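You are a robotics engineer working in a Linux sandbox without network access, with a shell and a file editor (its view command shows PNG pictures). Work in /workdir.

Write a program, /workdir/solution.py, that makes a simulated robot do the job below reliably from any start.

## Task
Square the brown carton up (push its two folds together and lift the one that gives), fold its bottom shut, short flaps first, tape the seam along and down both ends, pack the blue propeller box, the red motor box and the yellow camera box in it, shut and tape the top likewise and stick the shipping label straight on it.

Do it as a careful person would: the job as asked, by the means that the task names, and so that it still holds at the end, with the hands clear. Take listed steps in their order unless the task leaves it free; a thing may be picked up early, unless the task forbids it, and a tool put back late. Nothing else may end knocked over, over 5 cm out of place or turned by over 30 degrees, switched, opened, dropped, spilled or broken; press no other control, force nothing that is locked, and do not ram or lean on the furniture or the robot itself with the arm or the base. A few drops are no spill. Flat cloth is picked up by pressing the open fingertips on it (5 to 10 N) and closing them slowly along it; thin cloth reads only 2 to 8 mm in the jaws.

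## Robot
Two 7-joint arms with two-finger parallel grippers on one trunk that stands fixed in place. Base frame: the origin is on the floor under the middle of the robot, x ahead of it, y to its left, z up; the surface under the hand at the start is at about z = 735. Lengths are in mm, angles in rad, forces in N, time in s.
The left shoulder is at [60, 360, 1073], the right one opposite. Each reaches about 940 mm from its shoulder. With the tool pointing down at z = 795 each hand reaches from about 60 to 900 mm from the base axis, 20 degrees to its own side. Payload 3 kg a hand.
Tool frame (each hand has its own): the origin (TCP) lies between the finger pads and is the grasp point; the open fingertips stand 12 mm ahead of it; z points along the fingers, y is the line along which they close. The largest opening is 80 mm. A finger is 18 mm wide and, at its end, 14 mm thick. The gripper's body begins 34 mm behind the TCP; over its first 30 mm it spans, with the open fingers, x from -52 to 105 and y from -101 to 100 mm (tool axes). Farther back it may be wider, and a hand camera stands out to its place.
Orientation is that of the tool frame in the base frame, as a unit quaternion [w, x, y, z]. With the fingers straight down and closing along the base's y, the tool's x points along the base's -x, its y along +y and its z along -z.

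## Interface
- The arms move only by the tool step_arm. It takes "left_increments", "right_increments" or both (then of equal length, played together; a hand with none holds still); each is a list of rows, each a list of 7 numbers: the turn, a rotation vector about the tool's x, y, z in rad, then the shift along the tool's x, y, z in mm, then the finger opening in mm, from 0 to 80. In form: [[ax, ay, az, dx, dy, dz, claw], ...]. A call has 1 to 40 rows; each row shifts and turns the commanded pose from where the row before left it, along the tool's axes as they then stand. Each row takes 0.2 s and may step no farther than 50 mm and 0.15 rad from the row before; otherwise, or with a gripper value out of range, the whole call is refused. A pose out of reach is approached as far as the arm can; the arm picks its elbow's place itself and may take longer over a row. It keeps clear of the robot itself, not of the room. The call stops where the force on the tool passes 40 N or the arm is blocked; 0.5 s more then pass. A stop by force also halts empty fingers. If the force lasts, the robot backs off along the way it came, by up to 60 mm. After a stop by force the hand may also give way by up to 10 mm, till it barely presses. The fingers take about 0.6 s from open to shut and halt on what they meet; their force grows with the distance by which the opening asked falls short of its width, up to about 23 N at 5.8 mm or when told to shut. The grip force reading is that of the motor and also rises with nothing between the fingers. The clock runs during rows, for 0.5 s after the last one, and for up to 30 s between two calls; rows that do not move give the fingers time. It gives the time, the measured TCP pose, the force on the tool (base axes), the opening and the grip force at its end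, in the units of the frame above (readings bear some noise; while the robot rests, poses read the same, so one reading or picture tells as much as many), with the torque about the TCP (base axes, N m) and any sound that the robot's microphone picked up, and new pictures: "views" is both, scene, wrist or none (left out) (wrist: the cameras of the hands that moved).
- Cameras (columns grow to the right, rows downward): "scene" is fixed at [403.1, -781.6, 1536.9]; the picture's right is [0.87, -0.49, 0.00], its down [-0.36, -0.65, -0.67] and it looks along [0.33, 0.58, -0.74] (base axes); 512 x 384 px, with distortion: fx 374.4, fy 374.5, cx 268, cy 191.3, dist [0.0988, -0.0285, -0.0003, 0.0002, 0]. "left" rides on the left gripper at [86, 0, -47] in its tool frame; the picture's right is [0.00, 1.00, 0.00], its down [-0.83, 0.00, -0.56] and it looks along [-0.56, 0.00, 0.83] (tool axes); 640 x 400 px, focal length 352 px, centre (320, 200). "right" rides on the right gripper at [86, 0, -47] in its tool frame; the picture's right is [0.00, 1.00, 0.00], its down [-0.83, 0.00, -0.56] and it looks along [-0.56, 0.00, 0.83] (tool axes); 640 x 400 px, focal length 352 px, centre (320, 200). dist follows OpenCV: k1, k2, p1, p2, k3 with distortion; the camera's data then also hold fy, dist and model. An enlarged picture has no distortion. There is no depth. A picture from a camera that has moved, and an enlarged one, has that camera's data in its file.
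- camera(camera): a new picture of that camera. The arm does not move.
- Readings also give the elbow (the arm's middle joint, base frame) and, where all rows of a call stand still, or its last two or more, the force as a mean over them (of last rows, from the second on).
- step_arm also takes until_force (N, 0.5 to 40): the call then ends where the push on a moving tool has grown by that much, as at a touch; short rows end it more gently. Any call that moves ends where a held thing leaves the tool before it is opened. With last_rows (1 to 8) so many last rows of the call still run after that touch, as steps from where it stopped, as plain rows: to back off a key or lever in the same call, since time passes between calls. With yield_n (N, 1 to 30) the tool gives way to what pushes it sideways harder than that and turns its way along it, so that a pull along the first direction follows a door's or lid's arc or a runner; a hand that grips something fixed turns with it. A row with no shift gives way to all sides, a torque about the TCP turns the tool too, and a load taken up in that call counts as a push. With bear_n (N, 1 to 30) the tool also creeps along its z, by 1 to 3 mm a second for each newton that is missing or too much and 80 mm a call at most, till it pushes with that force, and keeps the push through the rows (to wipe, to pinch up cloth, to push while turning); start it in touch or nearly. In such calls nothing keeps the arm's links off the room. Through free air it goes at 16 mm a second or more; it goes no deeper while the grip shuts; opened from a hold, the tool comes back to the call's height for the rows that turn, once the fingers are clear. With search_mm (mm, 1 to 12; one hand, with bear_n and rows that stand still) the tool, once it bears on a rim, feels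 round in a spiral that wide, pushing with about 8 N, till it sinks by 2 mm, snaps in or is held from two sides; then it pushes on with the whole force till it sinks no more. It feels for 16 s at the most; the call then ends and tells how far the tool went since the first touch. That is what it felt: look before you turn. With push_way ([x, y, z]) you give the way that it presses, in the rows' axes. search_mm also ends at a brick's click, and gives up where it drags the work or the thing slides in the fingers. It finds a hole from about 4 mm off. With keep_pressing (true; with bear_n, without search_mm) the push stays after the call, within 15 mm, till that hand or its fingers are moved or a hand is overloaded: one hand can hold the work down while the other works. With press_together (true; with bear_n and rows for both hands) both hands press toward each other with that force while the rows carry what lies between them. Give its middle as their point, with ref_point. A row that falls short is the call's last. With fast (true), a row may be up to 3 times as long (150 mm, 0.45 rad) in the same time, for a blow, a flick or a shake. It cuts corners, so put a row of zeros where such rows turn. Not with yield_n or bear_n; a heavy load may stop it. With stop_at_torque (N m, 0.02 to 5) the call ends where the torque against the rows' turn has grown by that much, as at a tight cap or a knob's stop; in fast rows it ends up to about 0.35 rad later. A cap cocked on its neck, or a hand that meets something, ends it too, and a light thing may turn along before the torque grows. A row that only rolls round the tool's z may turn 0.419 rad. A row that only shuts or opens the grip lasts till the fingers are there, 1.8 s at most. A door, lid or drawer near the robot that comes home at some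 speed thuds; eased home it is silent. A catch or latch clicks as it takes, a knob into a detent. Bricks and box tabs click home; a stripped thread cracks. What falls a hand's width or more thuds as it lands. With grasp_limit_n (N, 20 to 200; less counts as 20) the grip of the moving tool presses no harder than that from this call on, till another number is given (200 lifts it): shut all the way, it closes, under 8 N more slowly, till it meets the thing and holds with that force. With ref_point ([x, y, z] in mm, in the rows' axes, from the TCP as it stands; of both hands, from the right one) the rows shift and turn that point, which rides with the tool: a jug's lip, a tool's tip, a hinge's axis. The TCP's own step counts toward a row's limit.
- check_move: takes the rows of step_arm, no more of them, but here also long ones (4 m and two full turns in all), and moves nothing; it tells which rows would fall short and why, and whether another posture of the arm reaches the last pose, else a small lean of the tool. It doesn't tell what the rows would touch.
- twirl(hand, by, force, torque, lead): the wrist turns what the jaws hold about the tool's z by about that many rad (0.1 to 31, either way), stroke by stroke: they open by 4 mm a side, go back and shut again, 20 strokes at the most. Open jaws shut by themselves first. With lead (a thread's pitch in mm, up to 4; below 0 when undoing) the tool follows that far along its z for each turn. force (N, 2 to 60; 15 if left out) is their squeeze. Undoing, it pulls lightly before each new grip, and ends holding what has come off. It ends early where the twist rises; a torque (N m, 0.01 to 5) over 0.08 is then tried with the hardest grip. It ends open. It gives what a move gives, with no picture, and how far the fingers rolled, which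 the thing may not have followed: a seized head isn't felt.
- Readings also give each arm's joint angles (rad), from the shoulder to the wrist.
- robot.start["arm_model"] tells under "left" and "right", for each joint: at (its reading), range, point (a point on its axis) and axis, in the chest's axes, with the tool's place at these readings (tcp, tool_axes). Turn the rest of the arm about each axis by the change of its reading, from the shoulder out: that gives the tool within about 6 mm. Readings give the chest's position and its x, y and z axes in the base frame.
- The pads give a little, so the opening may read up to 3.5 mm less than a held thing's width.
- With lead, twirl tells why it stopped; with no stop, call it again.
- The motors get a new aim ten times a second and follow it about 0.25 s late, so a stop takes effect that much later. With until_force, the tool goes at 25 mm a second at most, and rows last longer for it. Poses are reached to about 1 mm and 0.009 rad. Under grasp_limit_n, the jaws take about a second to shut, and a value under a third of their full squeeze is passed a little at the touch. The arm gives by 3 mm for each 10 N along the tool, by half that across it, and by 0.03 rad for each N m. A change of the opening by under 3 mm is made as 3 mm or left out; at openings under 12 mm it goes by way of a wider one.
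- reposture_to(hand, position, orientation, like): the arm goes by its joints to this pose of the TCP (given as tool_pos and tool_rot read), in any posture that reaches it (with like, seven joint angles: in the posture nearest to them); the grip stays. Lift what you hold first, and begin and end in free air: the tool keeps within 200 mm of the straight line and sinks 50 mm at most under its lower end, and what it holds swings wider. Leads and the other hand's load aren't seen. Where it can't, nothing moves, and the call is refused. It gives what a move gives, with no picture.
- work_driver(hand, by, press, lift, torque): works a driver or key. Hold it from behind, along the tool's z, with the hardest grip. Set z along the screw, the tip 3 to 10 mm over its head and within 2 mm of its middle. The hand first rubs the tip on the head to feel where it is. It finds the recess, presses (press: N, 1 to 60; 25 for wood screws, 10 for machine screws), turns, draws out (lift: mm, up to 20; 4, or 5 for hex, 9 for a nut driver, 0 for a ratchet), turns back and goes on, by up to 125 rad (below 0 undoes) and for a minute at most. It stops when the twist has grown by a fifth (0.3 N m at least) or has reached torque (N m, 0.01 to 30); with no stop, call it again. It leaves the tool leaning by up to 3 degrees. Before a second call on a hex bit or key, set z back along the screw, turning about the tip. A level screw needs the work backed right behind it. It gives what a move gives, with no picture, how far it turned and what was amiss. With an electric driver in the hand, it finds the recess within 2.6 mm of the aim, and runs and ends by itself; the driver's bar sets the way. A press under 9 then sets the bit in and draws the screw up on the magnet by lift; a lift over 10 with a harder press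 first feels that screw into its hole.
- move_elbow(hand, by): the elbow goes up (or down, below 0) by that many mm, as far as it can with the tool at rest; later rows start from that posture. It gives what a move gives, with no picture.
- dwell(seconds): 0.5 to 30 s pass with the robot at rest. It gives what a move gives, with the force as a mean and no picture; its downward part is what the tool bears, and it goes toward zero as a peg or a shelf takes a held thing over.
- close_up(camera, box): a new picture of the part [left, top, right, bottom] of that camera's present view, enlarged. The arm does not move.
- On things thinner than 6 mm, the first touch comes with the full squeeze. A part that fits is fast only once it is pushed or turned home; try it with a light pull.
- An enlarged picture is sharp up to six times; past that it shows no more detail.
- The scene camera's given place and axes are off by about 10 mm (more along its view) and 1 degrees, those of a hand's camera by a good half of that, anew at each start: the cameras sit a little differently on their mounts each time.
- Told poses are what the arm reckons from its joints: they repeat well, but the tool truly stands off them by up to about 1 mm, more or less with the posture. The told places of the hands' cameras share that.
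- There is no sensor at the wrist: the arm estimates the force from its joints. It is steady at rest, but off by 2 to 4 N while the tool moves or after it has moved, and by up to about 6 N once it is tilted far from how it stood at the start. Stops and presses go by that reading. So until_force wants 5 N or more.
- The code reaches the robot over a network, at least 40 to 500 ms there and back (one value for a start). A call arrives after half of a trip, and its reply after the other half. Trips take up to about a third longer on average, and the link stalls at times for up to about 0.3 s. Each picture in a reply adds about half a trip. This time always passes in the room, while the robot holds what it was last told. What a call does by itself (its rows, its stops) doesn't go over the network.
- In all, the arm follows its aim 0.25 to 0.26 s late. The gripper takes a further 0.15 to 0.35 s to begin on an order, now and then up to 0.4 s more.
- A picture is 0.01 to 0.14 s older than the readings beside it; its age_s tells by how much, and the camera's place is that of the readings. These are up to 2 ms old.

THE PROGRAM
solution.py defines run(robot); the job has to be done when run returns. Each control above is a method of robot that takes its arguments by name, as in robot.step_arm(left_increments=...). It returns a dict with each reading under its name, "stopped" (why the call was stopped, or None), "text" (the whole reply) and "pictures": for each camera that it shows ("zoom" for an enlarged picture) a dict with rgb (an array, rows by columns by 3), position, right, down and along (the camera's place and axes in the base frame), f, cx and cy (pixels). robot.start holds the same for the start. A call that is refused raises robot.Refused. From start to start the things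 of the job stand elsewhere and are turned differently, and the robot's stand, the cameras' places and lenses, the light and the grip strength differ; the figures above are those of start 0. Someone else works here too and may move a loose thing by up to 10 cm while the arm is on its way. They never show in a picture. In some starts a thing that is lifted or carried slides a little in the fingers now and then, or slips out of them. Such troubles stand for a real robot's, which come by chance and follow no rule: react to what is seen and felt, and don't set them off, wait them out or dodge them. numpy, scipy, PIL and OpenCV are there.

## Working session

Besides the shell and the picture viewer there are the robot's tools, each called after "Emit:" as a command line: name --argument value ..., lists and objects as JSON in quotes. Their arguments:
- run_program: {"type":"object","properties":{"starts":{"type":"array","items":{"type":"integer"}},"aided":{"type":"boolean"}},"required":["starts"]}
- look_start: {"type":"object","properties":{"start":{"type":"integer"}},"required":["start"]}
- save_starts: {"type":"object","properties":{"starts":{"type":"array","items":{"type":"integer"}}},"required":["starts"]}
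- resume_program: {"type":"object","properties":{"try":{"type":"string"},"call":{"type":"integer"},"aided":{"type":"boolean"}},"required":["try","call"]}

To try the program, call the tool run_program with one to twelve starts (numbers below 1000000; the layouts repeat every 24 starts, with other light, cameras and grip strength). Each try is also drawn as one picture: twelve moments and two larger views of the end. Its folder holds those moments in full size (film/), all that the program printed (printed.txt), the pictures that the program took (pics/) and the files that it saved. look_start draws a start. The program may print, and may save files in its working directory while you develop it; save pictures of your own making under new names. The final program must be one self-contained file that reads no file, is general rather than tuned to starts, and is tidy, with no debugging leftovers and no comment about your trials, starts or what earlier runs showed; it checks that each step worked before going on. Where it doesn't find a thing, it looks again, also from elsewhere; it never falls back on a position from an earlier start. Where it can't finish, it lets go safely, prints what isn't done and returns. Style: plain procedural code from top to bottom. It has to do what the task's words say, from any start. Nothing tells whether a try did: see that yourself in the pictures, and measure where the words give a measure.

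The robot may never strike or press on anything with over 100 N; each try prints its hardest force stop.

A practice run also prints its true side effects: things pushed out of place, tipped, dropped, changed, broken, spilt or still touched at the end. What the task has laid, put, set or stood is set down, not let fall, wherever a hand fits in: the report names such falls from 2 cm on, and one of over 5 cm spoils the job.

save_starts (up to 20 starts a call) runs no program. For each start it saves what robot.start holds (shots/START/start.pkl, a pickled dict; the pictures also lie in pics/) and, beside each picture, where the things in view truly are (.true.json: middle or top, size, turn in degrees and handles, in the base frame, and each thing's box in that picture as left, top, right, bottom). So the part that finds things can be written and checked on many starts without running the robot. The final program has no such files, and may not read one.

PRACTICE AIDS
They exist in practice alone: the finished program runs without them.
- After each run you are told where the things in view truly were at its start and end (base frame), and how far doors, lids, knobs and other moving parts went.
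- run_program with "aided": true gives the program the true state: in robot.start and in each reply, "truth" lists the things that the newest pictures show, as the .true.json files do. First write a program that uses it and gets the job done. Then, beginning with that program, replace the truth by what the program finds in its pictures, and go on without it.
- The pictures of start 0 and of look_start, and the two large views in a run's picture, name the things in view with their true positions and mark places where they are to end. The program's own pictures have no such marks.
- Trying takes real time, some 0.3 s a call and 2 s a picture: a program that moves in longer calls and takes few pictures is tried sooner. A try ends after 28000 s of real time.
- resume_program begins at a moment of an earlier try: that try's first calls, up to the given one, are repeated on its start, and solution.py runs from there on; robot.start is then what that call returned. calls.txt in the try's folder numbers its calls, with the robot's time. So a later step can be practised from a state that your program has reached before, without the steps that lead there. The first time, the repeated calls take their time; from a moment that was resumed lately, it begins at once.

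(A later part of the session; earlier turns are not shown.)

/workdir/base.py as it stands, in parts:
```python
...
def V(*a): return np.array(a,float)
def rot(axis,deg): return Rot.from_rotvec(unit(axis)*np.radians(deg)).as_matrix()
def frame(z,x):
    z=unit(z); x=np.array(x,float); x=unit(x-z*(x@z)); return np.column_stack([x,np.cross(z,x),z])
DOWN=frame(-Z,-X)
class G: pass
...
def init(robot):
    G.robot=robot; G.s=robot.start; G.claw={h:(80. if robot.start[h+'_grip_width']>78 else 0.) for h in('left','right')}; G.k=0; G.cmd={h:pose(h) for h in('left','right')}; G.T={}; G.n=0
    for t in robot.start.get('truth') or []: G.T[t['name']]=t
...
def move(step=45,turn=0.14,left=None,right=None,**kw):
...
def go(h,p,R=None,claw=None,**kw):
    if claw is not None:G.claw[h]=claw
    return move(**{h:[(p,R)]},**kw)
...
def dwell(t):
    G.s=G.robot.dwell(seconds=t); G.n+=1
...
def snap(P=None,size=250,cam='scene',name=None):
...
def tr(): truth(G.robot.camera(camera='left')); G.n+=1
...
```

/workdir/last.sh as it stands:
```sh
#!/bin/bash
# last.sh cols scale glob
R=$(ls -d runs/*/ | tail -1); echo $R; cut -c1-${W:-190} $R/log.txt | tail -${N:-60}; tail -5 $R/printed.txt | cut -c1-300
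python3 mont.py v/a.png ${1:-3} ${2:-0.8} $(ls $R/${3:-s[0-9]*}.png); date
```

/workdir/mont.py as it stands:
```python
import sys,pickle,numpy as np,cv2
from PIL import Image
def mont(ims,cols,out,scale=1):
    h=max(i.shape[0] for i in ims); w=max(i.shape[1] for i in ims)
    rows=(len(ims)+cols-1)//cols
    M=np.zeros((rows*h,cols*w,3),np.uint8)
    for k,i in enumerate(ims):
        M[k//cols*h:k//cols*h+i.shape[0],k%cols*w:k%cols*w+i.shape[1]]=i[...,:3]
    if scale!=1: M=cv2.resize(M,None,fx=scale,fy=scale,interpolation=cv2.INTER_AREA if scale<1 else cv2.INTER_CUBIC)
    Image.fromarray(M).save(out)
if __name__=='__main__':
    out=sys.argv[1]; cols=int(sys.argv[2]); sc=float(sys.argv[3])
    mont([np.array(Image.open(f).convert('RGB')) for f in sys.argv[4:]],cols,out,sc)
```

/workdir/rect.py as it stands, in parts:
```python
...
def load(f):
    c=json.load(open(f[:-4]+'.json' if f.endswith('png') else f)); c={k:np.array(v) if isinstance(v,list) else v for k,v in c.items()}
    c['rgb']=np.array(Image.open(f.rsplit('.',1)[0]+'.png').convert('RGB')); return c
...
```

View /workdir/runs/010_start8/s01.png

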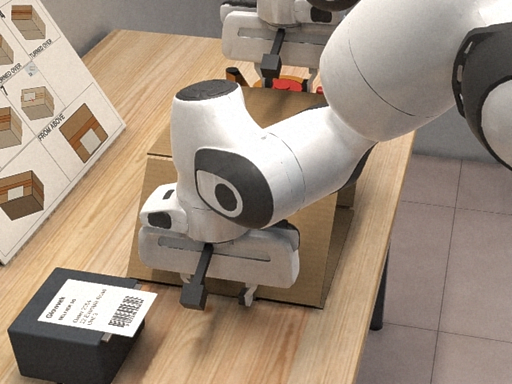

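```bash
cd /workdir && python3 mont.py v/a.png 3 0.9 runs/005_start8/board[0-8].png; python3 mont.py v/b.png 3 0.9 runs/004_start8/gun*.png runs/004_start8/lab*.png
```

```text
(no output)
```

View /workdir/v/a.png

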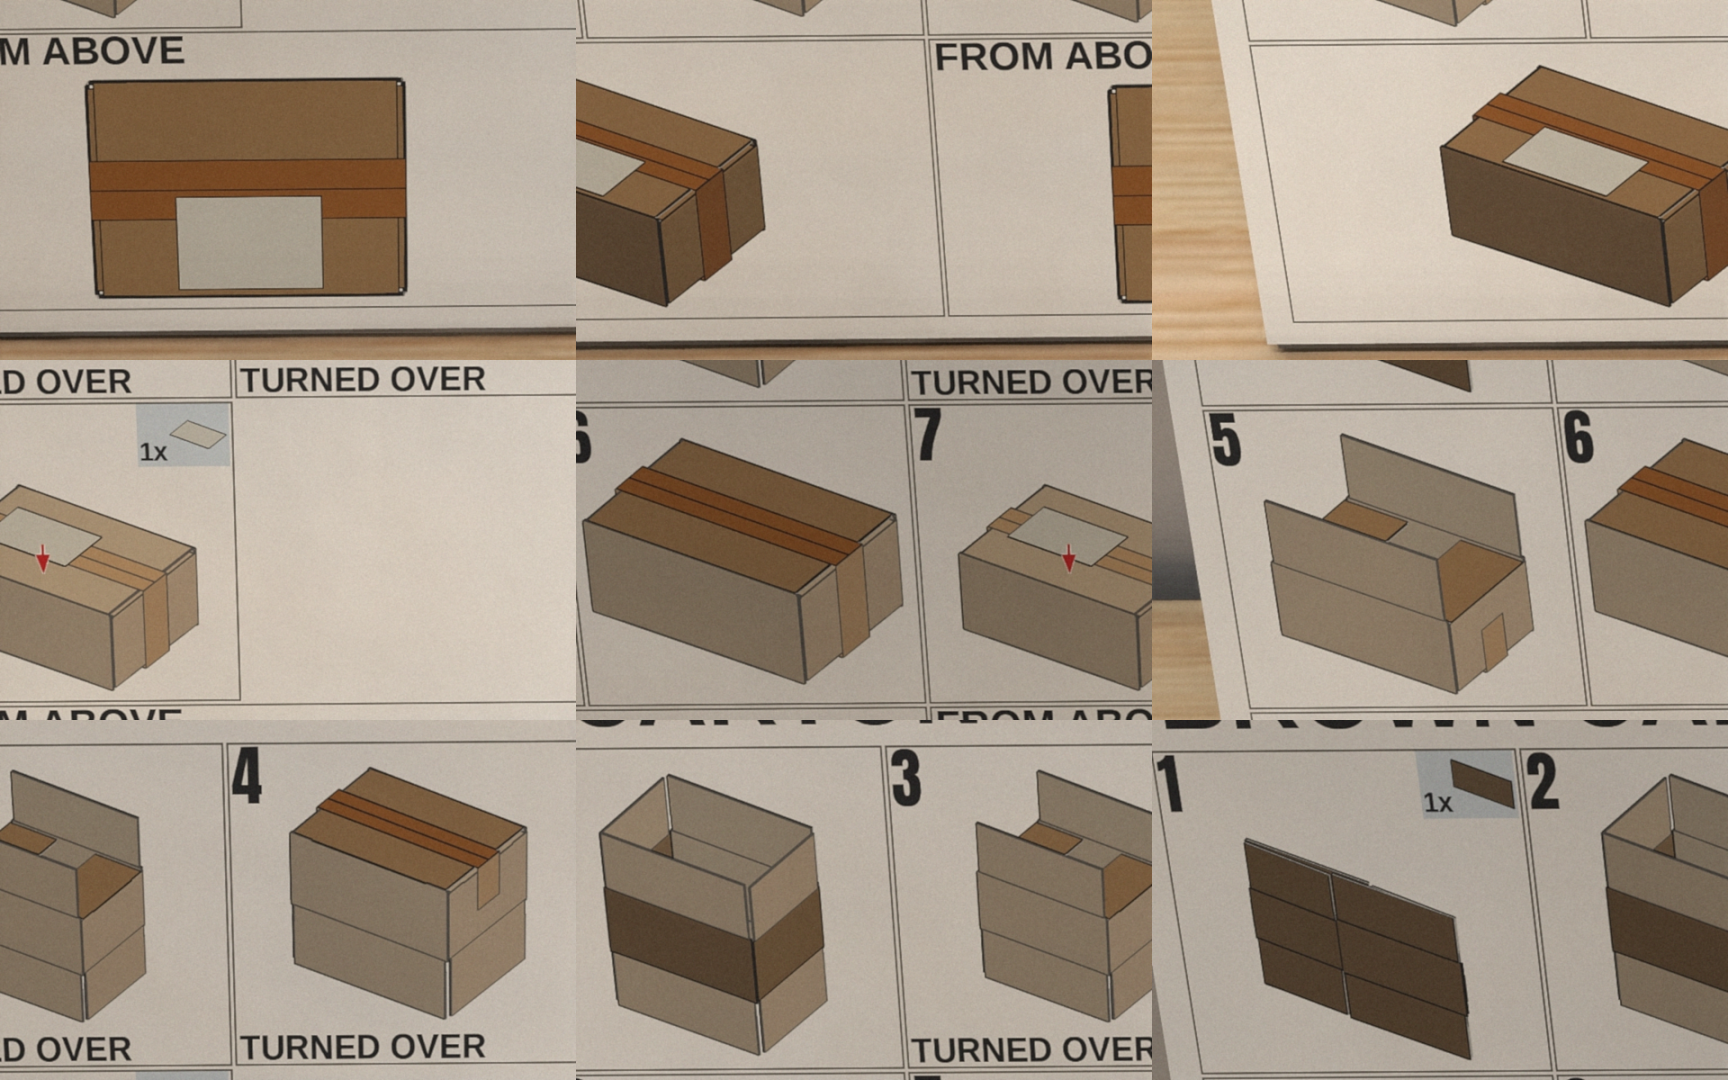

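View /workdir/v/b.png

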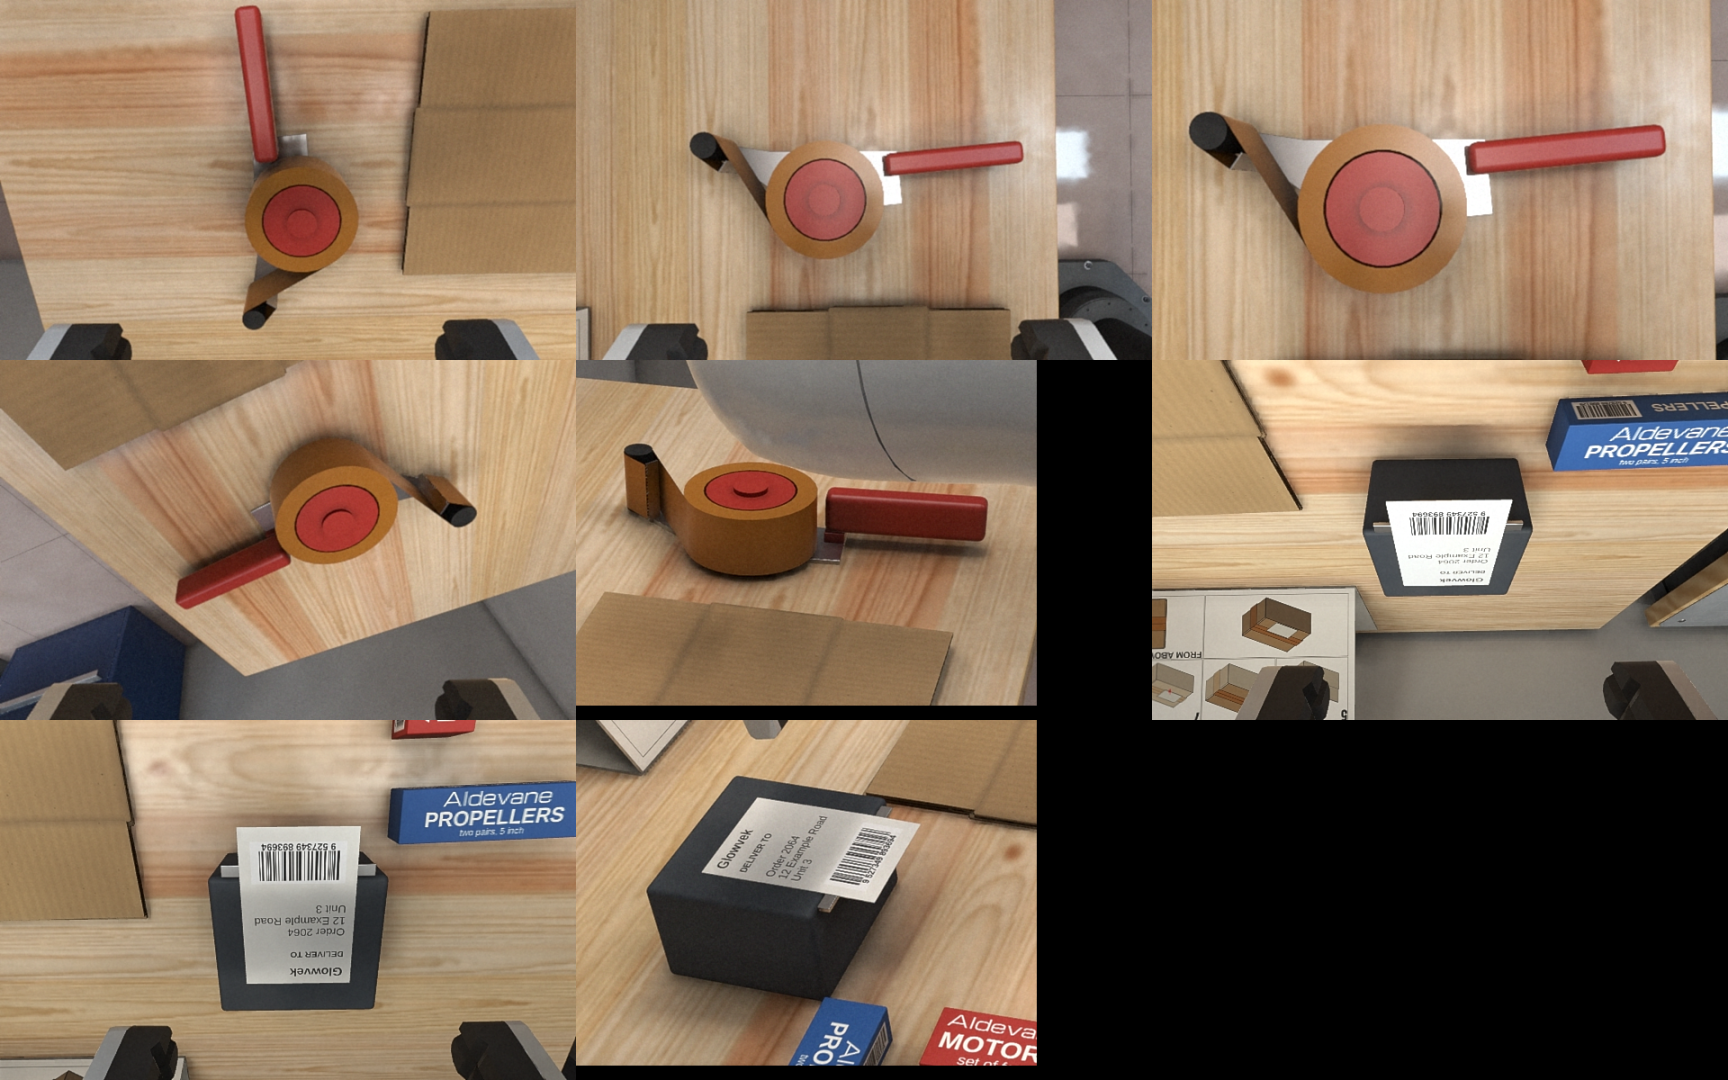

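```bash
cd /workdir && cut -c1-200 runs/014_start8/log.txt | head -50
```

```text
#1 t2 left to [520. 200. 950.] err [ 0.3 -0.7  0.1] [0. 0. 0.] F [0.7, -0.5, -2.1] g 79.9 0.1 
#1 t2 right to [ 705. -120.  766.] err [ 0.   0.3 -0.5] [0. 0. 0.] F [-0.9, 0.3, -0.4] g 79.9 0.0 
#2 t3 right to [ 705. -120.  757.] err [0.8 0.4 3.4] [-0.2 -0.1 -0.1] F [-2.0, -0.4, 5.4] g 79.9 0.0 
    T ([705.0, -70.0, 737.0], -90.0, 0) bbF=0.0 btF=0.0 bW=178.0 fbF=0.0 ftF=0.0 lbF=0.0 ltF=0.0 lW=2.0
#4 t5 right to [ 660. -120.  757.] err [2.5 0.2 3.1] [-0.3 -0.3  0.2] F [3.3, 0.7, 6.3] g 79.9 0.0 
    T ([671.0, -71.0, 737.0], -93.0, 0) bbF=0.0 btF=0.0 bW=178.0 fbF=0.0 ftF=0.1 lbF=0.0 ltF=0.0 lW=2.0
#6 t7 right to [ 640. -120.  757.] err [1.5 0.3 3.4] [-0.2 -0.5  0.1] F [3.5, -0.1, 5.5] g 79.9 0.1 
    T ([663.0, -71.0, 737.0], -93.0, 0) bbF=0.0 btF=0.0 bW=178.0 fbF=0.0 ftF=0.1 lbF=0.0 ltF=0.0 lW=2.0
#8 t9 right to [ 615. -130.  757.] err [2.4 0.2 3.2] [-0.6 -0.3  0. ] F [4.1, 1.2, 5.1] g 79.9 0.1 
    T ([636.0, -81.0, 737.0], -97.0, 0) bbF=0.0 btF=0.0 bW=178.0 fbF=0.0 ftF=0.1 lbF=0.0 ltF=0.0 lW=2.0
#10 t10 right to [ 615. -130.  800.] err [-0.2  0.1 -0.3] [-0.1 -0.1  0. ] F [0.2, 0.8, -0.3] g 79.9 0.0 
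    T ([635.0, -81.0, 737.0], -97.0, 0) bbF=0.0 btF=0.0 bW=178.0 fbF=0.0 ftF=0.1 lbF=0.0 ltF=0.0 lW=2.0
#12 t14 left to [652.  58. 751.] err [-1.4 -1.2 -1.1] [-0.1  0.4  0. ] F [-1.3, -1.0, 0.1] g 50.0 0.1 stopped in row 15 (left hand):  passed its limit at 40 N (the readings are from
#12 t14 right to [ 600. -365.  758.] err [ 1.   0.7 -0.4] [-0.  -0.1  0.2] F [-0.8, -0.3, 0.0] g 40.0 0.1 stopped in row 15 (left hand):  passed its limit at 40 N (the readings are from
#13 t16 left to [649.  32. 751.] err [ 5.  10.8  2.7] [ 0.7 -0.3  0.1] F [-0.5, 18.0, 2.4] g 50.0 0.3 
#13 t16 right to [ 603. -339.  758.] err [ -0.2 -10.3   0.2] [-0.7 -0.1 -0.3] F [-2.9, -20.8, -0.9] g 42.1 9.8 
    T ([638.0, -79.0, 737.0], -97.0, 0) bbF=0.0 btF=0.0 bW=178.0 fbF=0.0 ftF=0.1 lbF=0.0 ltF=0.0 lW=2.0
#15 t16 left to [649.  32. 751.] err [ 5.  11.   2.8] [ 0.8 -0.3 -0. ] F [-0.5, 17.8, 2.5] g 50.0 0.2 
#15 t16 right to [ 603. -338.  764.] err [-0.4 -9.9  0.3] [-0.7 -0.1 -0.3] F [-2.0, -18.4, -0.8] g 42.1 9.6 
    T ([638.0, -79.0, 739.0], -97.0, 1) bbF=0.0 btF=0.0 bW=178.0 fbF=0.0 ftF=0.1 lbF=0.0 ltF=0.0 lW=2.0
#17 t17 left to [649.  33. 751.] err [ 4.8 10.   3.1] [ 0.7 -0.4  0.1] F [0.0, 17.0, 2.1] g 50.0 0.6 
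#17 t17 right to [ 603. -339.  770.] err [-0.1 -9.2  0.2] [-0.7 -0.1 -0.3] F [-2.4, -17.0, -1.8] g 42.0 8.6 
    T ([638.0, -79.0, 740.0], -97.0, 2) bbF=0.0 btF=0.0 bW=178.0 fbF=0.0 ftF=0.1 lbF=0.0 ltF=0.0 lW=2.0
#19 t18 left to [649.  36. 751.] err [4.5 7.5 3.3] [ 0.6 -0.4  0. ] F [0.5, 11.5, 3.2] g 50.0 0.2 
#19 t18 right to [ 603. -341.  778.] err [-0.2 -6.7  0.4] [-0.5 -0.2 -0.1] F [-1.9, -12.6, -1.5] g 41.4 6.1 
    T ([638.0, -78.0, 743.0], -97.0, 3) bbF=0.0 btF=0.0 bW=178.0 fbF=0.0 ftF=0.1 lbF=0.0 ltF=0.0 lW=2.0
#21 t20 left to [650.  40. 751.] err [3.7 4.4 3.4] [ 0.3 -0.3  0.1] F [-0.6, 6.3, 3.2] g 50.0 0.1 
#21 t20 right to [ 603. -342.  793.] err [ 0.4 -4.2  0.6] [-0.3 -0.2  0. ] F [-1.2, -9.1, -2.4] g 40.9 4.4 
    T ([638.0, -77.0, 747.0], -97.0, 5) bbF=0.0 btF=0.0 bW=178.0 fbF=0.0 ftF=0.1 lbF=0.0 ltF=0.0 lW=2.0
#23 t21 left to [650.  42. 751.] err [2.5 3.7 3.4] [ 0.3 -0.3  0.1] F [0.7, 4.8, 3.5] g 50.0 0.1 
#23 t21 right to [ 603. -339.  810.] err [-0.1 -4.2  0.8] [-0.3 -0.2  0. ] F [-1.0, -8.4, -0.6] g 40.9 4.1 
    T ([637.0, -75.0, 752.0], -97.0, 8) bbF=0.0 btF=0.0 bW=178.0 fbF=0.0 ftF=0.1 lbF=0.0 ltF=0.0 lW=2.0
#25 t23 left to [650.  43. 751.] err [3.3 5.6 3.2] [ 0.5 -0.2  0.1] F [-2.4, 8.7, 5.7] g 50.0 0.2 
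#25 t23 right to [ 605. -327.  837.] err [ 0.2 -7.5  2.1] [-0.6 -0.2 -0.2] F [-2.5, -14.6, 1.0] g 41.4 7.1 
    T ([638.0, -71.0, 761.0], -97.0, 12) bbF=0.0 btF=0.0 bW=178.0 fbF=0.0 ftF=0.1 lbF=0.0 ltF=0.0 lW=2.0
#27 t25 left to [650.  44. 751.] err [1.9 1.7 3.9] [ 0.1 -0.3 -0. ] F [-0.5, 3.2, 6.9] g 50.0 0.0 
#27 t25 right to [ 608. -301.  870.] err [-0.  -1.9  0.8] [ 0.1 -0.  -0.1] F [-2.6, -7.9, 3.0] g 40.2 0.5 
    T ([638.0, -70.0, 777.0], -97.0, 19) bbF=0.0 btF=0.0 bW=178.0 fbF=0.0 ftF=0.1 lbF=0.0 ltF=0.0 lW=2.0
#29 t27 left to [651.  45. 751.] err [3.3 6.1 3.9] [ 0.4 -0.4  0. ] F [0.4, 8.1, 4.8] g 50.0 0.0 
#29 t27 right to [ 611. -275.  892.] err [ 0.7 -8.1  4.8] [-0.2 -0.1 -0.1] F [-2.6, -18.2, 6.0] g 41.7 7.3 
    T ([640.0, -61.0, 785.0], -97.0, 24) bbF=0.0 btF=0.0 bW=178.0 fbF=0.0 ftF=0.1 lbF=0.0 ltF=0.0 lW=2.1
#31 t29 left to [651.  46. 751.] err [ 6.2 14.1  4.7] [ 1.2 -0.5  0.3] F [-1.6, -0.1, 0.9] g 50.0 0.0 stopped in row 7 (right hand):  passed its limit at 40 N (the readings are from
#31 t29 right to [ 615. -242.  910.] err [  2.1 -18.7   7.3] [-1.   0.2 -0.2] F [-0.9, -0.7, 0.0] g 49.8 0.1 stopped in row 7 (right hand):  passed its limit at 40 N (the readings are from
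    T ([643.0, -48.0, 791.0], -96.0, 27) bbF=0.0 btF=0.0 bW=178.0 fbF=0.0 ftF=0.1 lbF=0.0 ltF=0.0 lW=2.0
   snap s01
    T ([643.0, -48.0, 791.0], -96.0, 27) bbF=0.0 btF=0.0 bW=178.0 fbF=0.0 ftF=0.1 lbF=0.0 ltF=0.0 lW=2.0
#34 t32 left to [520. 250. 950.] err [ 0.   0.6 -1.3] [-0.3 -0.   0.3] F [-1.4, -1.9, -1.9] g 50.0 0.0 
    T ([644.0, -45.0, 791.0], -96.0, 27) bbF=0.0 btF=0.0 bW=178.0 fbF=0.0 ftF=0.1 lbF=0.0 ltF=0.0 lW=2.0
#36 t34 right to [ 619. -213.  917.] err [ 0.3 -1.   0.1] [-0.3 -0.3 -0.3] F [-0.6, -1.4, -0.9] g 40.5 0.3 
    T ([650.0, 4.0, 791.0], -97.0, 27) bbF=0.0 btF=0.0 bW=178.0 fbF=0.0 ftF=0.1 lbF=0.0 ltF=0.0 lW=2.0
```

```bash
cd /workdir && cat base.py > solution.py && cat >> solution.py <<'E'
def run(robot):
    init(robot)
    A=V(705,50,735)
    def L(pre,t=0,up=0):
        R=rot(X,-t)@frame(-Z,-Y); h=4+18*np.sin(np.radians(t))
        return A+V(0,-pre,h+up)-R@V(9,0,12),R,50
    def C(a,pre,dn=0,t=6):
        a=np.radians(a); R=rot(X,t)@DOWN; c=A+V(0,-240-170*np.cos(a)+pre,170*np.sin(a)+7.7*max(0,np.cos(a))-dn)
        return c-V(0,0,80*np.sin(np.radians(t)))-R@V(0,-40,12),R,80
    move(left=[L(-12,0,100),L(-12,0,12)],right=[C(2,-12,-100),C(2,-12,-14)])
    move(left=[L(-12)],right=[C(2,-12,-2)],step=4)
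    move(left=[L(15)],right=[C(2,15,-2)],step=8); tr()
    for a,pre,t in [(4,15,0),(6,14,0),(9,10,0),(14,6,5),(20,5,10),(30,5,25),(45,6,42),(60,9,46),(72,11,48)]:
        move(left=[L(pre,t)],right=[C(a,min(pre,15 if a<40 else 4),-2 if a<65 else 0,6 if a<10 else 12)],step=6,turn=.06); tr()
    snap([705,-80,800],280)
    move(right=[C(72,7,9,12)],step=4); tr()
    move(left=[L(-20,48,5),L(-130,30,100)]); tr()
    for a in (80,90,100,110,120,130):
        move(right=[C(a,5,8 if a<100 else 5,12)],step=8); tr()
    snap([705,-80,800],280)
    for a in (120,110,100,90,80,70):
        move(right=[C(a,-3,-3,12)],step=8); tr()
    move(right=[C(80,-40,-60)]); tr(); dwell(5); tr(); snap([705,-80,800],280)
E
```

```text
(no output)
```

Emit:
run_program --starts '[8]' --aided true

```text
start 8: the program ran to its end; ended at 49 s after 57 calls; force stops 1, the hardest at 42 N; side effects: none; picture: runs/015_start8/film.png
truly, at the start (base frame, mm): brown carton middle [705.0, -70.0, 737.0], turned -90.0 degrees; blue propeller box middle [747.0, 333.0, 750.0], turned 92.0 degrees; brown carton inside top [660.0, -70.0, 823.0], turned -90.0 degrees; red motor box middle [651.0, 280.0, 752.0], turned -178.0 degrees; yellow camera box middle [554.0, 326.0, 752.0], turned -17.0 degrees; shipping label middle [805.0, 185.0, 810.0], turned -90.0 degrees; brown carton back bottom flap middle [611.0, -240.0, 747.0], turned to 0.0 degrees (shut 90.0, open 0.0); brown carton back wall middle [705.0, -240.0, 747.0], turned to 178.0 degrees (shut 90.0, open 0.0); brown carton front bottom flap middle [611.0, -70.0, 737.0], turned to 0.0 degrees (shut 90.0, open 0.0); brown carton left bottom flap middle [615.0, -35.0, 744.0], turned to 0.0 degrees (shut 90.0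, open 0.0); brown carton left wall middle [705.0, -35.0, 744.0], turned to 2.0 degrees (shut 90.0, open 0.0); brown carton back top flap middle [799.0, -240.0, 747.0], turned to 0.0 degrees (shut 90.0, open 0.0); brown carton front top flap middle [799.0, -70.0, 737.0], turned to 0.0 degrees (shut 90.0, open 0.0); brown carton left top flap middle [795.0, -35.0, 744.0], turned to 0.0 degrees (shut 90.0, open 0.0); red tape gun middle [719.0, -488.0, 764.0], turned 5.0 degrees
truly, at the end (base frame, mm): brown carton middle [719.0, -20.0, 737.0], turned -88.0 degrees; blue propeller box middle [747.0, 333.0, 750.0], turned 92.0 degrees; red motor box middle [651.0, 280.0, 752.0], turned -178.0 degrees; yellow camera box middle [554.0, 326.0, 752.0], turned -17.0 degrees; shipping label middle [803.0, 201.0, 810.0], turned -97.0 degrees; label feeder middle [829.0, 198.0, 772.0], turned -97.0 degrees; brown carton back wall middle [726.0, -180.0, 799.0], turned to 160.0 degrees (shut 90.0, open 0.0); brown carton back bottom flap middle [632.0, -184.0, 799.0], turned to 0.0 degrees (shut 90.0, open 0.0); brown carton left wall middle [718.0, 20.0, 770.0], turned to 20.0 degrees (shut 90.0, open 0.0); brown carton back top flap middle [819.0, -176.0, 799.0], turned to 0.1 degrees (shut 90.0, open 0.0); brown carton right bottom flap middle [637.0, -224.0, 766.0], turned to -0.0 degrees (shut 90.0, open 0.0); brown carton left bottom flap middle [628.0, 17.0, 770.0], turned to 0.0 degrees (shut 90.0, open 0.0); brown carton left top flap middle [808.0, 24.0, 770.0], turned to 0.0 degrees (shut 90.0, open 0.0); brown carton front bottom flap middle [626.0, -24.0, 738.0], turned to 1.1 degrees (shut 90.0, open 0.0); brown carton front top flap middle [813.0, -17.0, 738.0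], turned to 1.1 degrees (shut 90.0, open 0.0); red tape gun middle [719.0, -488.0, 764.0], turned 5.0 degrees
truly, parts that move: brown carton back bottom flap turns from 90 (shut) to 0 (open) degrees: 0 at the start, 0 to 0 on the way, 0 at the end; brown carton back wall turns from 90 (shut) to 0 (open) degrees: 178 at the start, 100.2 to 178 on the way, 160 at the end; brown carton front bottom flap turns from 90 (shut) to 0 (open) degrees: 0 at the start, 0 to 1.1 on the way, 1.1 at the end; brown carton left bottom flap turns from 90 (shut) to 0 (open) degrees: 0 at the start, 0 to 0 on the way, 0 at the end; brown carton left wall turns from 90 (shut) to 0 (open) degrees: 2 at the start, 2 to 79.8 on the way, 20 at the end; brown carton back top flap turns from 90 (shut) to 0 (open) degrees: 0 at the start, 0 to 0.1 on the way, 0.1 at the end; brown carton front top flap turns from 90 (shut) to 0 (open) degrees: 0 at the start, 0 to 1.1 on the way, 1.1 at the end; brown carton left top flap turns from 90 (shut) to 0 (open) degrees: 0 at the start, 0 to 0 on the way, 0 at the end
```

```bash
cd /workdir && N=80 ./last.sh 3 1
```

```text
runs/015_start8/
#1 t4 left to [705.  71. 763.] err [-0.1 -0.5 -0.4] [ 0.2  0.1 -0.2] F [-1.4, 0.3, -0.2] g 50.0 0.0 
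#1 t4 right to [ 705. -333.  770.] err [-0.7 -0.2 -0.5] [-0.  -0.1  0.2] F [-0.4, 0.4, -0.2] g 79.9 0.0 
#2 t5 left to [705.  71. 751.] err [ 0.1 -0.6  0.3] [ 0.2  0.  -0.2] F [0.0, 0.6, 0.9] g 50.0 0.1 
#2 t5 right to [ 705. -333.  758.] err [-0.7  0.5  0.3] [-0.2 -0.2  0.2] F [-1.2, 0.5, 1.9] g 79.9 0.1 
#3 t6 left to [705.  44. 751.] err [ 2.6 13.9  0.2] [0.9 0.2 0. ] F [-0.8, 27.3, 4.3] g 50.1 0.4 
#3 t6 right to [ 705. -306.  758.] err [  0.2 -14.5  -0.3] [-0.8 -0.1 -0.6] F [-0.1, -27.6, -0.6] g 80.1 0.3 
    T ([706.0, -70.0, 737.0], -90.0, 0) bbF=0.0 btF=0.0 bW=177.9 fbF=0.0 ftF=0.0 lbF=0.0 ltF=0.0 lW=2.1
#5 t7 left to [705.  44. 751.] err [ 2.6 14.1  0.2] [0.9 0.2 0. ] F [-0.9, 27.8, 4.5] g 50.1 0.2 
#5 t7 right to [ 705. -306.  764.] err [  0.7 -14.5  -0.4] [-1.  -0.1 -0.6] F [0.1, -27.0, -0.9] g 80.1 0.1 
    T ([707.0, -70.0, 737.0], -90.0, 0) bbF=0.0 btF=0.0 bW=175.8 fbF=0.0 ftF=0.0 lbF=0.0 ltF=0.0 lW=4.3
#7 t8 left to [705.  45. 751.] err [ 2.6 13.1  0.2] [ 0.9  0.2 -0.2] F [-0.3, 27.2, 4.2] g 50.1 0.3 
#7 t8 right to [ 705. -307.  770.] err [  0.6 -13.4   0.1] [-1.  -0.2 -0.6] F [0.0, -24.0, -1.3] g 80.1 0.0 
    T ([706.0, -70.0, 737.0], -90.0, 0) bbF=0.0 btF=0.0 bW=173.6 fbF=0.0 ftF=0.0 lbF=0.0 ltF=0.0 lW=6.4
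#9 t9 left to [705.  49. 751.] err [2.1 9.3 0.2] [0.6 0.2 0. ] F [-0.9, 19.8, 3.2] g 50.1 0.4 
#9 t9 right to [ 705. -309.  779.] err [-0.3 -9.6  0.3] [-0.7 -0.1 -0.3] F [0.4, -17.0, -0.3] g 80.1 0.4 
    T ([706.0, -70.0, 737.0], -90.0, 0) bbF=0.0 btF=0.0 bW=170.6 fbF=0.0 ftF=0.0 lbF=0.0 ltF=0.0 lW=9.4
#11 t10 left to [705.  54. 752.] err [ 0.9  6.6 -1.4] [ 0.7  0.1 -0. ] F [0.0, 9.0, -2.0] g 50.0 0.0 
#11 t10 right to [ 705. -312.  789.] err [ 0.4 -6.6  0.8] [-0.5 -0.3 -0.4] F [0.5, -10.8, -0.7] g 79.9 0.5 
    T ([705.0, -69.0, 737.0], -90.0, 0) bbF=0.0 btF=0.0 bW=168.5 fbF=0.0 ftF=0.0 lbF=0.0 ltF=0.0 lW=11.5
#13 t11 left to [705.  56. 752.] err [ 1.1  5.7 -0.9] [0.3 0.1 0.1] F [0.3, 8.9, -2.0] g 50.0 0.0 
#13 t11 right to [ 705. -308.  806.] err [ 0.4 -6.5  0.7] [-0.5 -0.3 -0.4] F [-0.8, -11.9, -0.2] g 79.9 0.2 
    T ([706.0, -69.0, 738.0], -90.0, 0) bbF=0.0 btF=0.0 bW=162.2 fbF=0.0 ftF=0.1 lbF=0.0 ltF=0.0 lW=17.8
#15 t13 left to [705.  58. 754.] err [ 1.   6.2 -1.3] [ 0.4 -0.   0.2] F [-0.9, 7.5, -2.1] g 50.0 0.4 
#15 t13 right to [ 705. -296.  832.] err [ 0.8 -7.6  2.1] [-0.6 -0.4 -0.4] F [-0.5, -12.3, 2.5] g 79.9 0.8 
    T ([706.0, -68.0, 740.0], -90.0, 2) bbF=0.0 btF=0.0 bW=151.1 fbF=0.1 ftF=0.1 lbF=0.0 ltF=0.0 lW=28.9
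#17 t15 left to [705.  59. 754.] err [1.6 3.2 4.8] [ 2.2 -1.3 -0.6] F [-3.6, 6.6, 6.3] g 50.0 0.4 
#17 t15 right to [ 705. -270.  866.] err [ 1.4 -9.8  6.5] [-1.4 -0.4 -0.6] F [-3.4, -16.8, 10.5] g 80.1 0.2 
    T ([706.0, -72.0, 745.0], -90.0, 4) bbF=0.0 btF=0.0 bW=132.4 fbF=0.1 ftF=0.1 lbF=0.0 ltF=0.0 lW=47.7
#19 t18 left to [705.  56. 754.] err [2.5 3.6 7.3] [ 3.  -2.1 -0.3] F [-3.9, 8.6, 12.4] g 50.1 0.3 
#19 t18 right to [ 705. -234.  891.] err [ 1.9 -9.  11.4] [-1.8 -0.6 -0.8] F [-4.8, -15.5, 18.7] g 79.9 0.1 
    T ([707.0, -75.0, 747.0], -90.0, 5) bbF=0.0 btF=0.0 bW=114.7 fbF=0.1 ftF=0.1 lbF=0.0 ltF=0.0 lW=65.3
#21 t20 left to [705.  54. 754.] err [2.7 4.1 9.1] [ 3.1 -2.7 -0.2] F [-5.4, 7.6, 16.1] g 50.1 0.1 
#21 t20 right to [ 705. -202.  902.] err [ 2.2 -5.9 16.9] [-2.1 -0.7 -0.7] F [-4.6, -12.0, 26.1] g 79.9 0.4 
    T ([707.0, -76.0, 749.0], -90.0, 6) bbF=0.0 btF=0.0 bW=100.3 fbF=0.1 ftF=0.1 lbF=0.0 ltF=0.0 lW=79.8
   snap s01
    T ([707.0, -76.0, 749.0], -90.0, 6) bbF=0.0 btF=0.0 bW=100.2 fbF=0.1 ftF=0.1 lbF=0.0 ltF=0.0 lW=79.8
#24 t21 right to [ 705. -199.  893.] err [ 3.6 -9.1 25.5] [-3.1 -0.8 -0.8] F [-1.1, -1.9, 2.2] g 79.9 0.1 stopped in row 3 (right hand):  passed its limit at 42 N (the readings are from
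    T ([708.0, -75.0, 749.0], -90.0, 6) bbF=0.0 btF=0.0 bW=101.6 fbF=0.2 ftF=0.1 lbF=0.0 ltF=0.0 lW=78.4
#26 t23 left to [705. 194. 854.] err [-1.3 -1.2 14.6] [ 2.8 -2.6  0.2] F [0.4, -1.7, -1.1] g 50.0 0.1 
    T ([719.0, -20.0, 737.0], -88.0, 0) bbF=0.0 btF=0.1 bW=160.0 fbF=1.1 ftF=1.1 lbF=0.0 ltF=0.0 lW=20.0
#28 t25 right to [ 705. -178.  899.] err [-0.1  1.3 -0.1] [ 0.4 -0.2  0.1] F [-0.2, -1.6, 1.3] g 79.9 0.0 
    T ([719.0, -20.0, 737.0], -88.0, 0) bbF=0.0 btF=0.1 bW=160.0 fbF=1.1 ftF=1.1 lbF=0.0 ltF=0.0 lW=20.0
#30 t26 right to [ 705. -148.  900.] err [ 0.6  1.9 -0. ] [ 0.4 -0.1 -0. ] F [-0.1, -0.7, 0.2] g 79.9 0.1 
    T ([719.0, -20.0, 737.0], -88.0, 0) bbF=0.0 btF=0.1 bW=160.0 fbF=1.1 ftF=1.1 lbF=0.0 ltF=0.0 lW=20.0
#32 t28 right to [ 705. -119.  901.] err [-0.4  1.4 -0.1] [ 0.4 -0.1  0.1] F [-0.1, -1.2, -0.6] g 79.9 0.1 
    T ([719.0, -20.0, 737.0], -88.0, 0) bbF=0.0 btF=0.1 bW=160.0 fbF=1.1 ftF=1.1 lbF=0.0 ltF=0.0 lW=20.0
#34 t29 right to [705. -90. 893.] err [-0.1  1.5 -0.3] [ 0.4 -0.1  0.1] F [-0.4, -2.0, 0.1] g 79.9 0.0 
    T ([719.0, -20.0, 737.0], -88.0, 0) bbF=0.0 btF=0.1 bW=160.0 fbF=1.1 ftF=1.1 lbF=0.0 ltF=0.0 lW=20.0
#36 t31 right to [705. -63. 881.] err [0.1 1.4 0.3] [ 0.4 -0.1 -0. ] F [-0.2, -1.3, 1.0] g 79.9 0.1 
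    T ([719.0, -20.0, 737.0], -88.0, 0) bbF=0.0 btF=0.1 bW=160.0 fbF=1.1 ftF=1.1 lbF=0.0 ltF=0.0 lW=20.0
#38 t32 right to [705. -39. 864.] err [0.3 1.5 0.8] [ 0.4 -0.1 -0. ] F [-0.2, -1.6, 1.1] g 79.9 0.1 
    T ([719.0, -20.0, 737.0], -88.0, 0) bbF=0.0 btF=0.1 bW=160.0 fbF=1.1 ftF=1.1 lbF=0.0 ltF=0.0 lW=20.0
   snap s02
    T ([719.0, -20.0, 737.0], -88.0, 0) bbF=0.0 btF=0.1 bW=160.0 fbF=1.1 ftF=1.1 lbF=0.0 ltF=0.0 lW=20.0 rbF=-0.0
#41 t34 right to [705. -71. 889.] err [-0.3  1.6  0.2] [ 0.5 -0.1  0.1] F [-0.7, 1.5, -0.7] g 79.9 0.1 
    T ([719.0, -20.0, 737.0], -88.0, 0) bbF=0.0 btF=0.1 bW=160.0 fbF=1.1 ftF=1.1 lbF=0.0 ltF=0.0 lW=20.0 rbF=-0.0
#43 t36 right to [705. -98. 901.] err [0.5 1.9 0.6] [ 0.5 -0.2 -0. ] F [-0.8, 1.8, 0.0] g 79.9 0.0 
    T ([719.0, -20.0, 737.0], -88.0, 0) bbF=0.0 btF=0.1 bW=160.0 fbF=1.1 ftF=1.1 lbF=0.0 ltF=0.0 lW=20.0 rbF=-0.0
#45 t37 right to [ 705. -127.  909.] err [0.4 1.2 0.4] [ 0.5 -0.1 -0. ] F [-0.4, 1.8, -0.9] g 79.9 0.1 
    T ([719.0, -20.0, 737.0], -88.0, 0) bbF=0.0 btF=0.1 bW=160.0 fbF=1.1 ftF=1.1 lbF=0.0 ltF=0.0 lW=20.0 rbF=-0.0
#47 t39 right to [ 705. -156.  911.] err [0.7 1.2 0.7] [ 0.5 -0.2  0.1] F [-0.5, 0.9, -0.4] g 79.9 0.0 
    T ([719.0, -20.0, 737.0], -88.0, 0) bbF=0.0 btF=0.1 bW=160.0 fbF=1.1 ftF=1.1 lbF=0.0 ltF=0.0 lW=20.0 rbF=-0.0
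#49 t40 right to [ 705. -186.  910.] err [ 0.   1.2 -0.5] [ 0.5 -0.1  0.1] F [-1.6, 2.2, 0.5] g 79.9 0.1 
    T ([719.0, -20.0, 737.0], -88.0, 0) bbF=0.0 btF=0.1 bW=160.0 fbF=1.1 ftF=1.1 lbF=0.0 ltF=0.0 lW=20.0 rbF=-0.0
#51 t42 right to [ 705. -215.  904.] err [ 0.4  1.3 -0.7] [ 0.5 -0.1 -0. ] F [-0.5, 1.9, 0.2] g 79.9 0.0 
    T ([719.0, -20.0, 737.0], -88.0, 0) bbF=0.0 btF=0.1 bW=160.0 fbF=1.1 ftF=1.1 lbF=0.0 ltF=0.0 lW=20.0 rbF=-0.0
#53 t43 right to [ 705. -221.  972.] err [-0.3  0.6 -1.1] [ 0.7 -0.1 -0. ] F [0.5, -0.2, -1.1] g 79.9 0.1 
    T ([719.0, -20.0, 737.0], -88.0, 0) bbF=0.0 btF=0.1 bW=160.0 fbF=1.1 ftF=1.1 lbF=0.0 ltF=0.0 lW=20.0 rbF=-0.0
    T ([719.0, -20.0, 737.0], -88.0, 0) bbF=0.0 btF=0.1 bW=160.0 fbF=1.1 ftF=1.1 lbF=0.0 ltF=0.0 lW=20.0 rbF=-0.0
   snap s03
    T ([719.0, -20.0, 737.0], -88.0, 0) bbF=0.0 btF=0.1 bW=160.0 fbF=1.1 ftF=1.1 lbF=0.0 ltF=0.0 lW=20.0 rbF=-0.0
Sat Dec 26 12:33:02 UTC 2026
```

View /workdir/v/a.png

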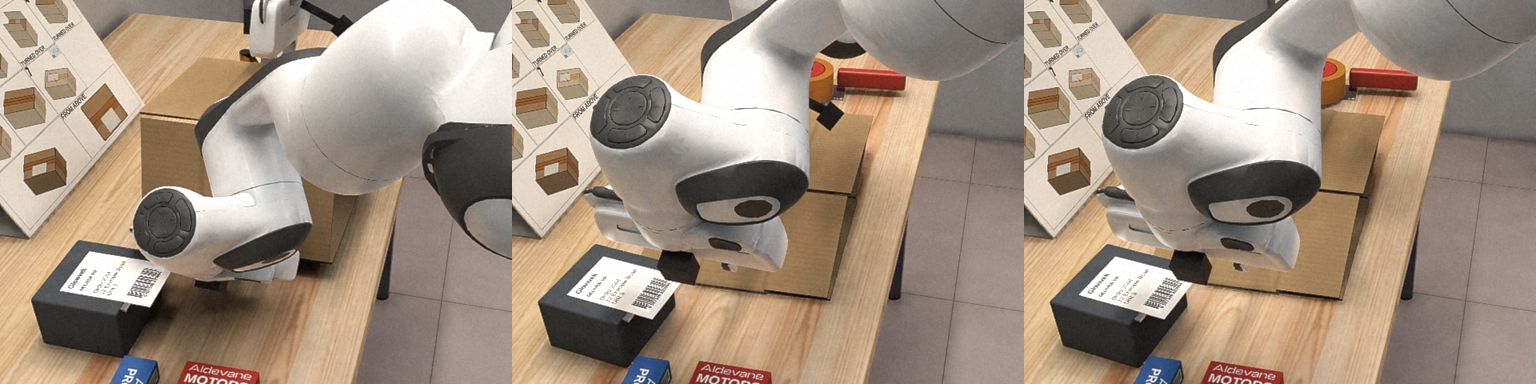

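```bash
cd /workdir && cat > lay.py <<'E'
import json,glob,pickle
for s in range(24):
    T={}
    for f in glob.glob(f'shots/{s}/pics/*.true.json'):
        d=json.load(open(f))
        for t in (d if isinstance(d,list) else d.get('things',d)): T[t['name']]=t
    def q(n):
        t=T.get(n); return '%4d %4d %4d|'%(t['centre'][0],t['centre'][1],t['yaw']) if t else '      -       |'
    sc=pickle.load(open(f'shots/{s}/start.pkl','rb'))['pictures']['scene']['position']
    print('%2d'%s,*[q(n) for n in('brown carton','red tape gun','shipping label','blue propeller box','red motor box','yellow camera box')],[int(v) for v in sc])
E
python3 lay.py
```

```text
 0  684 -241  -96|       -       |  878    0 -126|  612  -20 -173|  739  -19 -115|  750  112 -165| [403, -781, 1536]
 1  757 -221  -87|       -       |  793  194 -119|  660  210  -57|  752   32  -54|  621   -5  -22| [355, -838, 1898]
 2  644  -67 -102|       -       |  827  158  -86|  605  216 -162|  745  240   98|  720  127 -100| [215, -747, 1843]
 3  714 -214  -76|       -       |  905   75  -80|  715  295  -14|  731   94  -92|  832  205  123| [-183, -1063, 1963]
 4  668  -87  -97|       -       |  889  118  -64|  633  307   -3|  739  189   23|  583  119   40| [527, 591, 1567]
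 5  770 -228  -95|       -       |  846   39 -103|  734    2  -73|  630  151 -101|  588   17   58| [503, -774, 1529]
 6  662 -179  -77|  703 -563    7|  797   54  -66|  734  244   18|  624  128   19|  570   34   71| [318, -1049, 1628]
 7  761 -243  -94|       -       |  820   94  -98|  628   91   17|  591  -53  -67|  647  246  -56| [106, -685, 1928]
 8  705  -70  -90|  719 -488    5|  805  185  -90|  747  333   92|  651  280 -178|  554  326  -17| [428, 784, 1394]
 9  673 -100  -67|       -       |  831   68 -101|  635  159 -178|  725   86 -168|  760  256 -148| [184, 449, 1909]
10  644 -124  -97|  738 -514    6|  790   82  -96|  600  280  -41|  602   73  123|  514   61 -106| [103, 897, 1503]
11  768 -254 -116|       -       |  875  -15 -113|  788  166  133|  738  -37   -7|  629  122   58| [466, -649, 1624]
12       -       |  659 -662   -2|  809  -38  -74|  628  103   33|  564    0    4|  672  -52 -147| [-17, -647, 1494]
13  655 -108  -82|       -       |  839  268 -115|  729  350   99|  688  127 -167|  629  311  160| [486, 757, 1906]
14  670 -109  -82|  816 -506    9|  869  242  -99|  717  350  -14|  773  227 -104|  685   93   79| [448, 856, 1673]
15  755 -220  -90|       -       |  855   35  -90|  728  207   57|  734  -30   20|  643  -22 -180| [537, 402, 1654]
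16  706 -152  -94|       -       |  834  176  -93|  648  326  -60|  661  101  -20|  586   23  173| [242, -667, 1405]
17  748 -165  -95|       -       |  857   89  -90|  729  311  167|  659  141  101|  725   28   15| [382, -1179, 2078]
18  624 -235  -91|       -       |  836   65  -76|  755  -64    5|  724  120   85|  632   44   -6| [-82, -863, 1565]
19  684 -137 -121|       -       |  752  120  -97|  490   69   89|  598  295 -165|  572  103 -160| [339, -770, 1362]
20  589 -142  -81|       -       |  814   70 -107|  582  205  156|  574   67   17|  587  319   66| [338, -625, 1592]
21  655 -220  -90|       -       |  755   35  -90|  566  212 -164|  514   53  -21|  568  -56  165| [214, -693, 1531]
22  705 -220  -90|       -       |  805   35  -90|  623  155  154|  572  -21   67|  694  -42  152| [489, -652, 1650]
23  618 -203  -72|       -       |  824   45  -87|  586  126 -121|  646  248 -165|  632  -15 -123| [550, -737, 1584]
```

```bash
cd /workdir && cat base.py > solution.py && cat >> solution.py <<'E'
def run(robot):
    init(robot)
    move(right=[([705,-145,800],DOWN,80),([705,-145,766],)],left=[([520,200,950],)])
    go('right',[705,-145,754],step=3); tr()
    go('right',[625,-165,754],step=10); tr()
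    go('right',[625,-165,800]); tr()
    c=G.T['brown carton']; Rc=rot(Z,c['yaw']+90); A=V(*c['centre'][:2],735)+Rc@V(0,120,0)
    def L(pre,t=48,up=0):
        R=Rc@rot(X,-t)@frame(-Z,-Y)
        return A+Rc@V(0,4-pre,2.5+up)-R@V(-9,0,12),R,50
    def C(a,pre,dn=0,t=6):
        a=np.radians(a); R=Rc@rot(X,t)@DOWN; c=A+Rc@V(0,-240-170*np.cos(a)+pre,170*np.sin(a)+7.7*max(0,np.cos(a))-dn)
        return c-V(0,0,80*np.sin(np.radians(t)))-R@V(0,-40,12),R,80
    move(left=[L(-12,48,100),L(-12,48,15)],right=[C(2,-12,-100),C(2,-12,-14)])
    move(left=[L(-12)],right=[C(2,-12,-2)],step=3)
    move(left=[L(15)],right=[C(2,15,-2)],step=8); tr()
    for a,pre in [(4,15),(6,14),(9,10),(14,6),(20,5),(30,4),(45,3),(60,2),(72,0)]:
        move(left=[L(pre)],right=[C(a,max(pre,4),-2 if a<65 else 0,6 if a<10 else 12)],step=6,turn=.06); tr()
    snap([625,-80,800],280)
    move(right=[C(72,7,9,12)],step=4); tr()
    move(left=[L(-20,48,5),(V(500,170,900),)]); tr()
    for a in (80,90,100,110,120,130):
        move(right=[C(a,5,8 if a<100 else 5,12)],step=8); tr()
    snap([625,-80,800],280)
    for a in (120,110,100,90,80,70,60,50):
        move(right=[C(a,-3,-3,12)],step=8); tr()
    dwell(5); tr(); snap([625,-80,800],280)
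E
```

```text
(no output)
```

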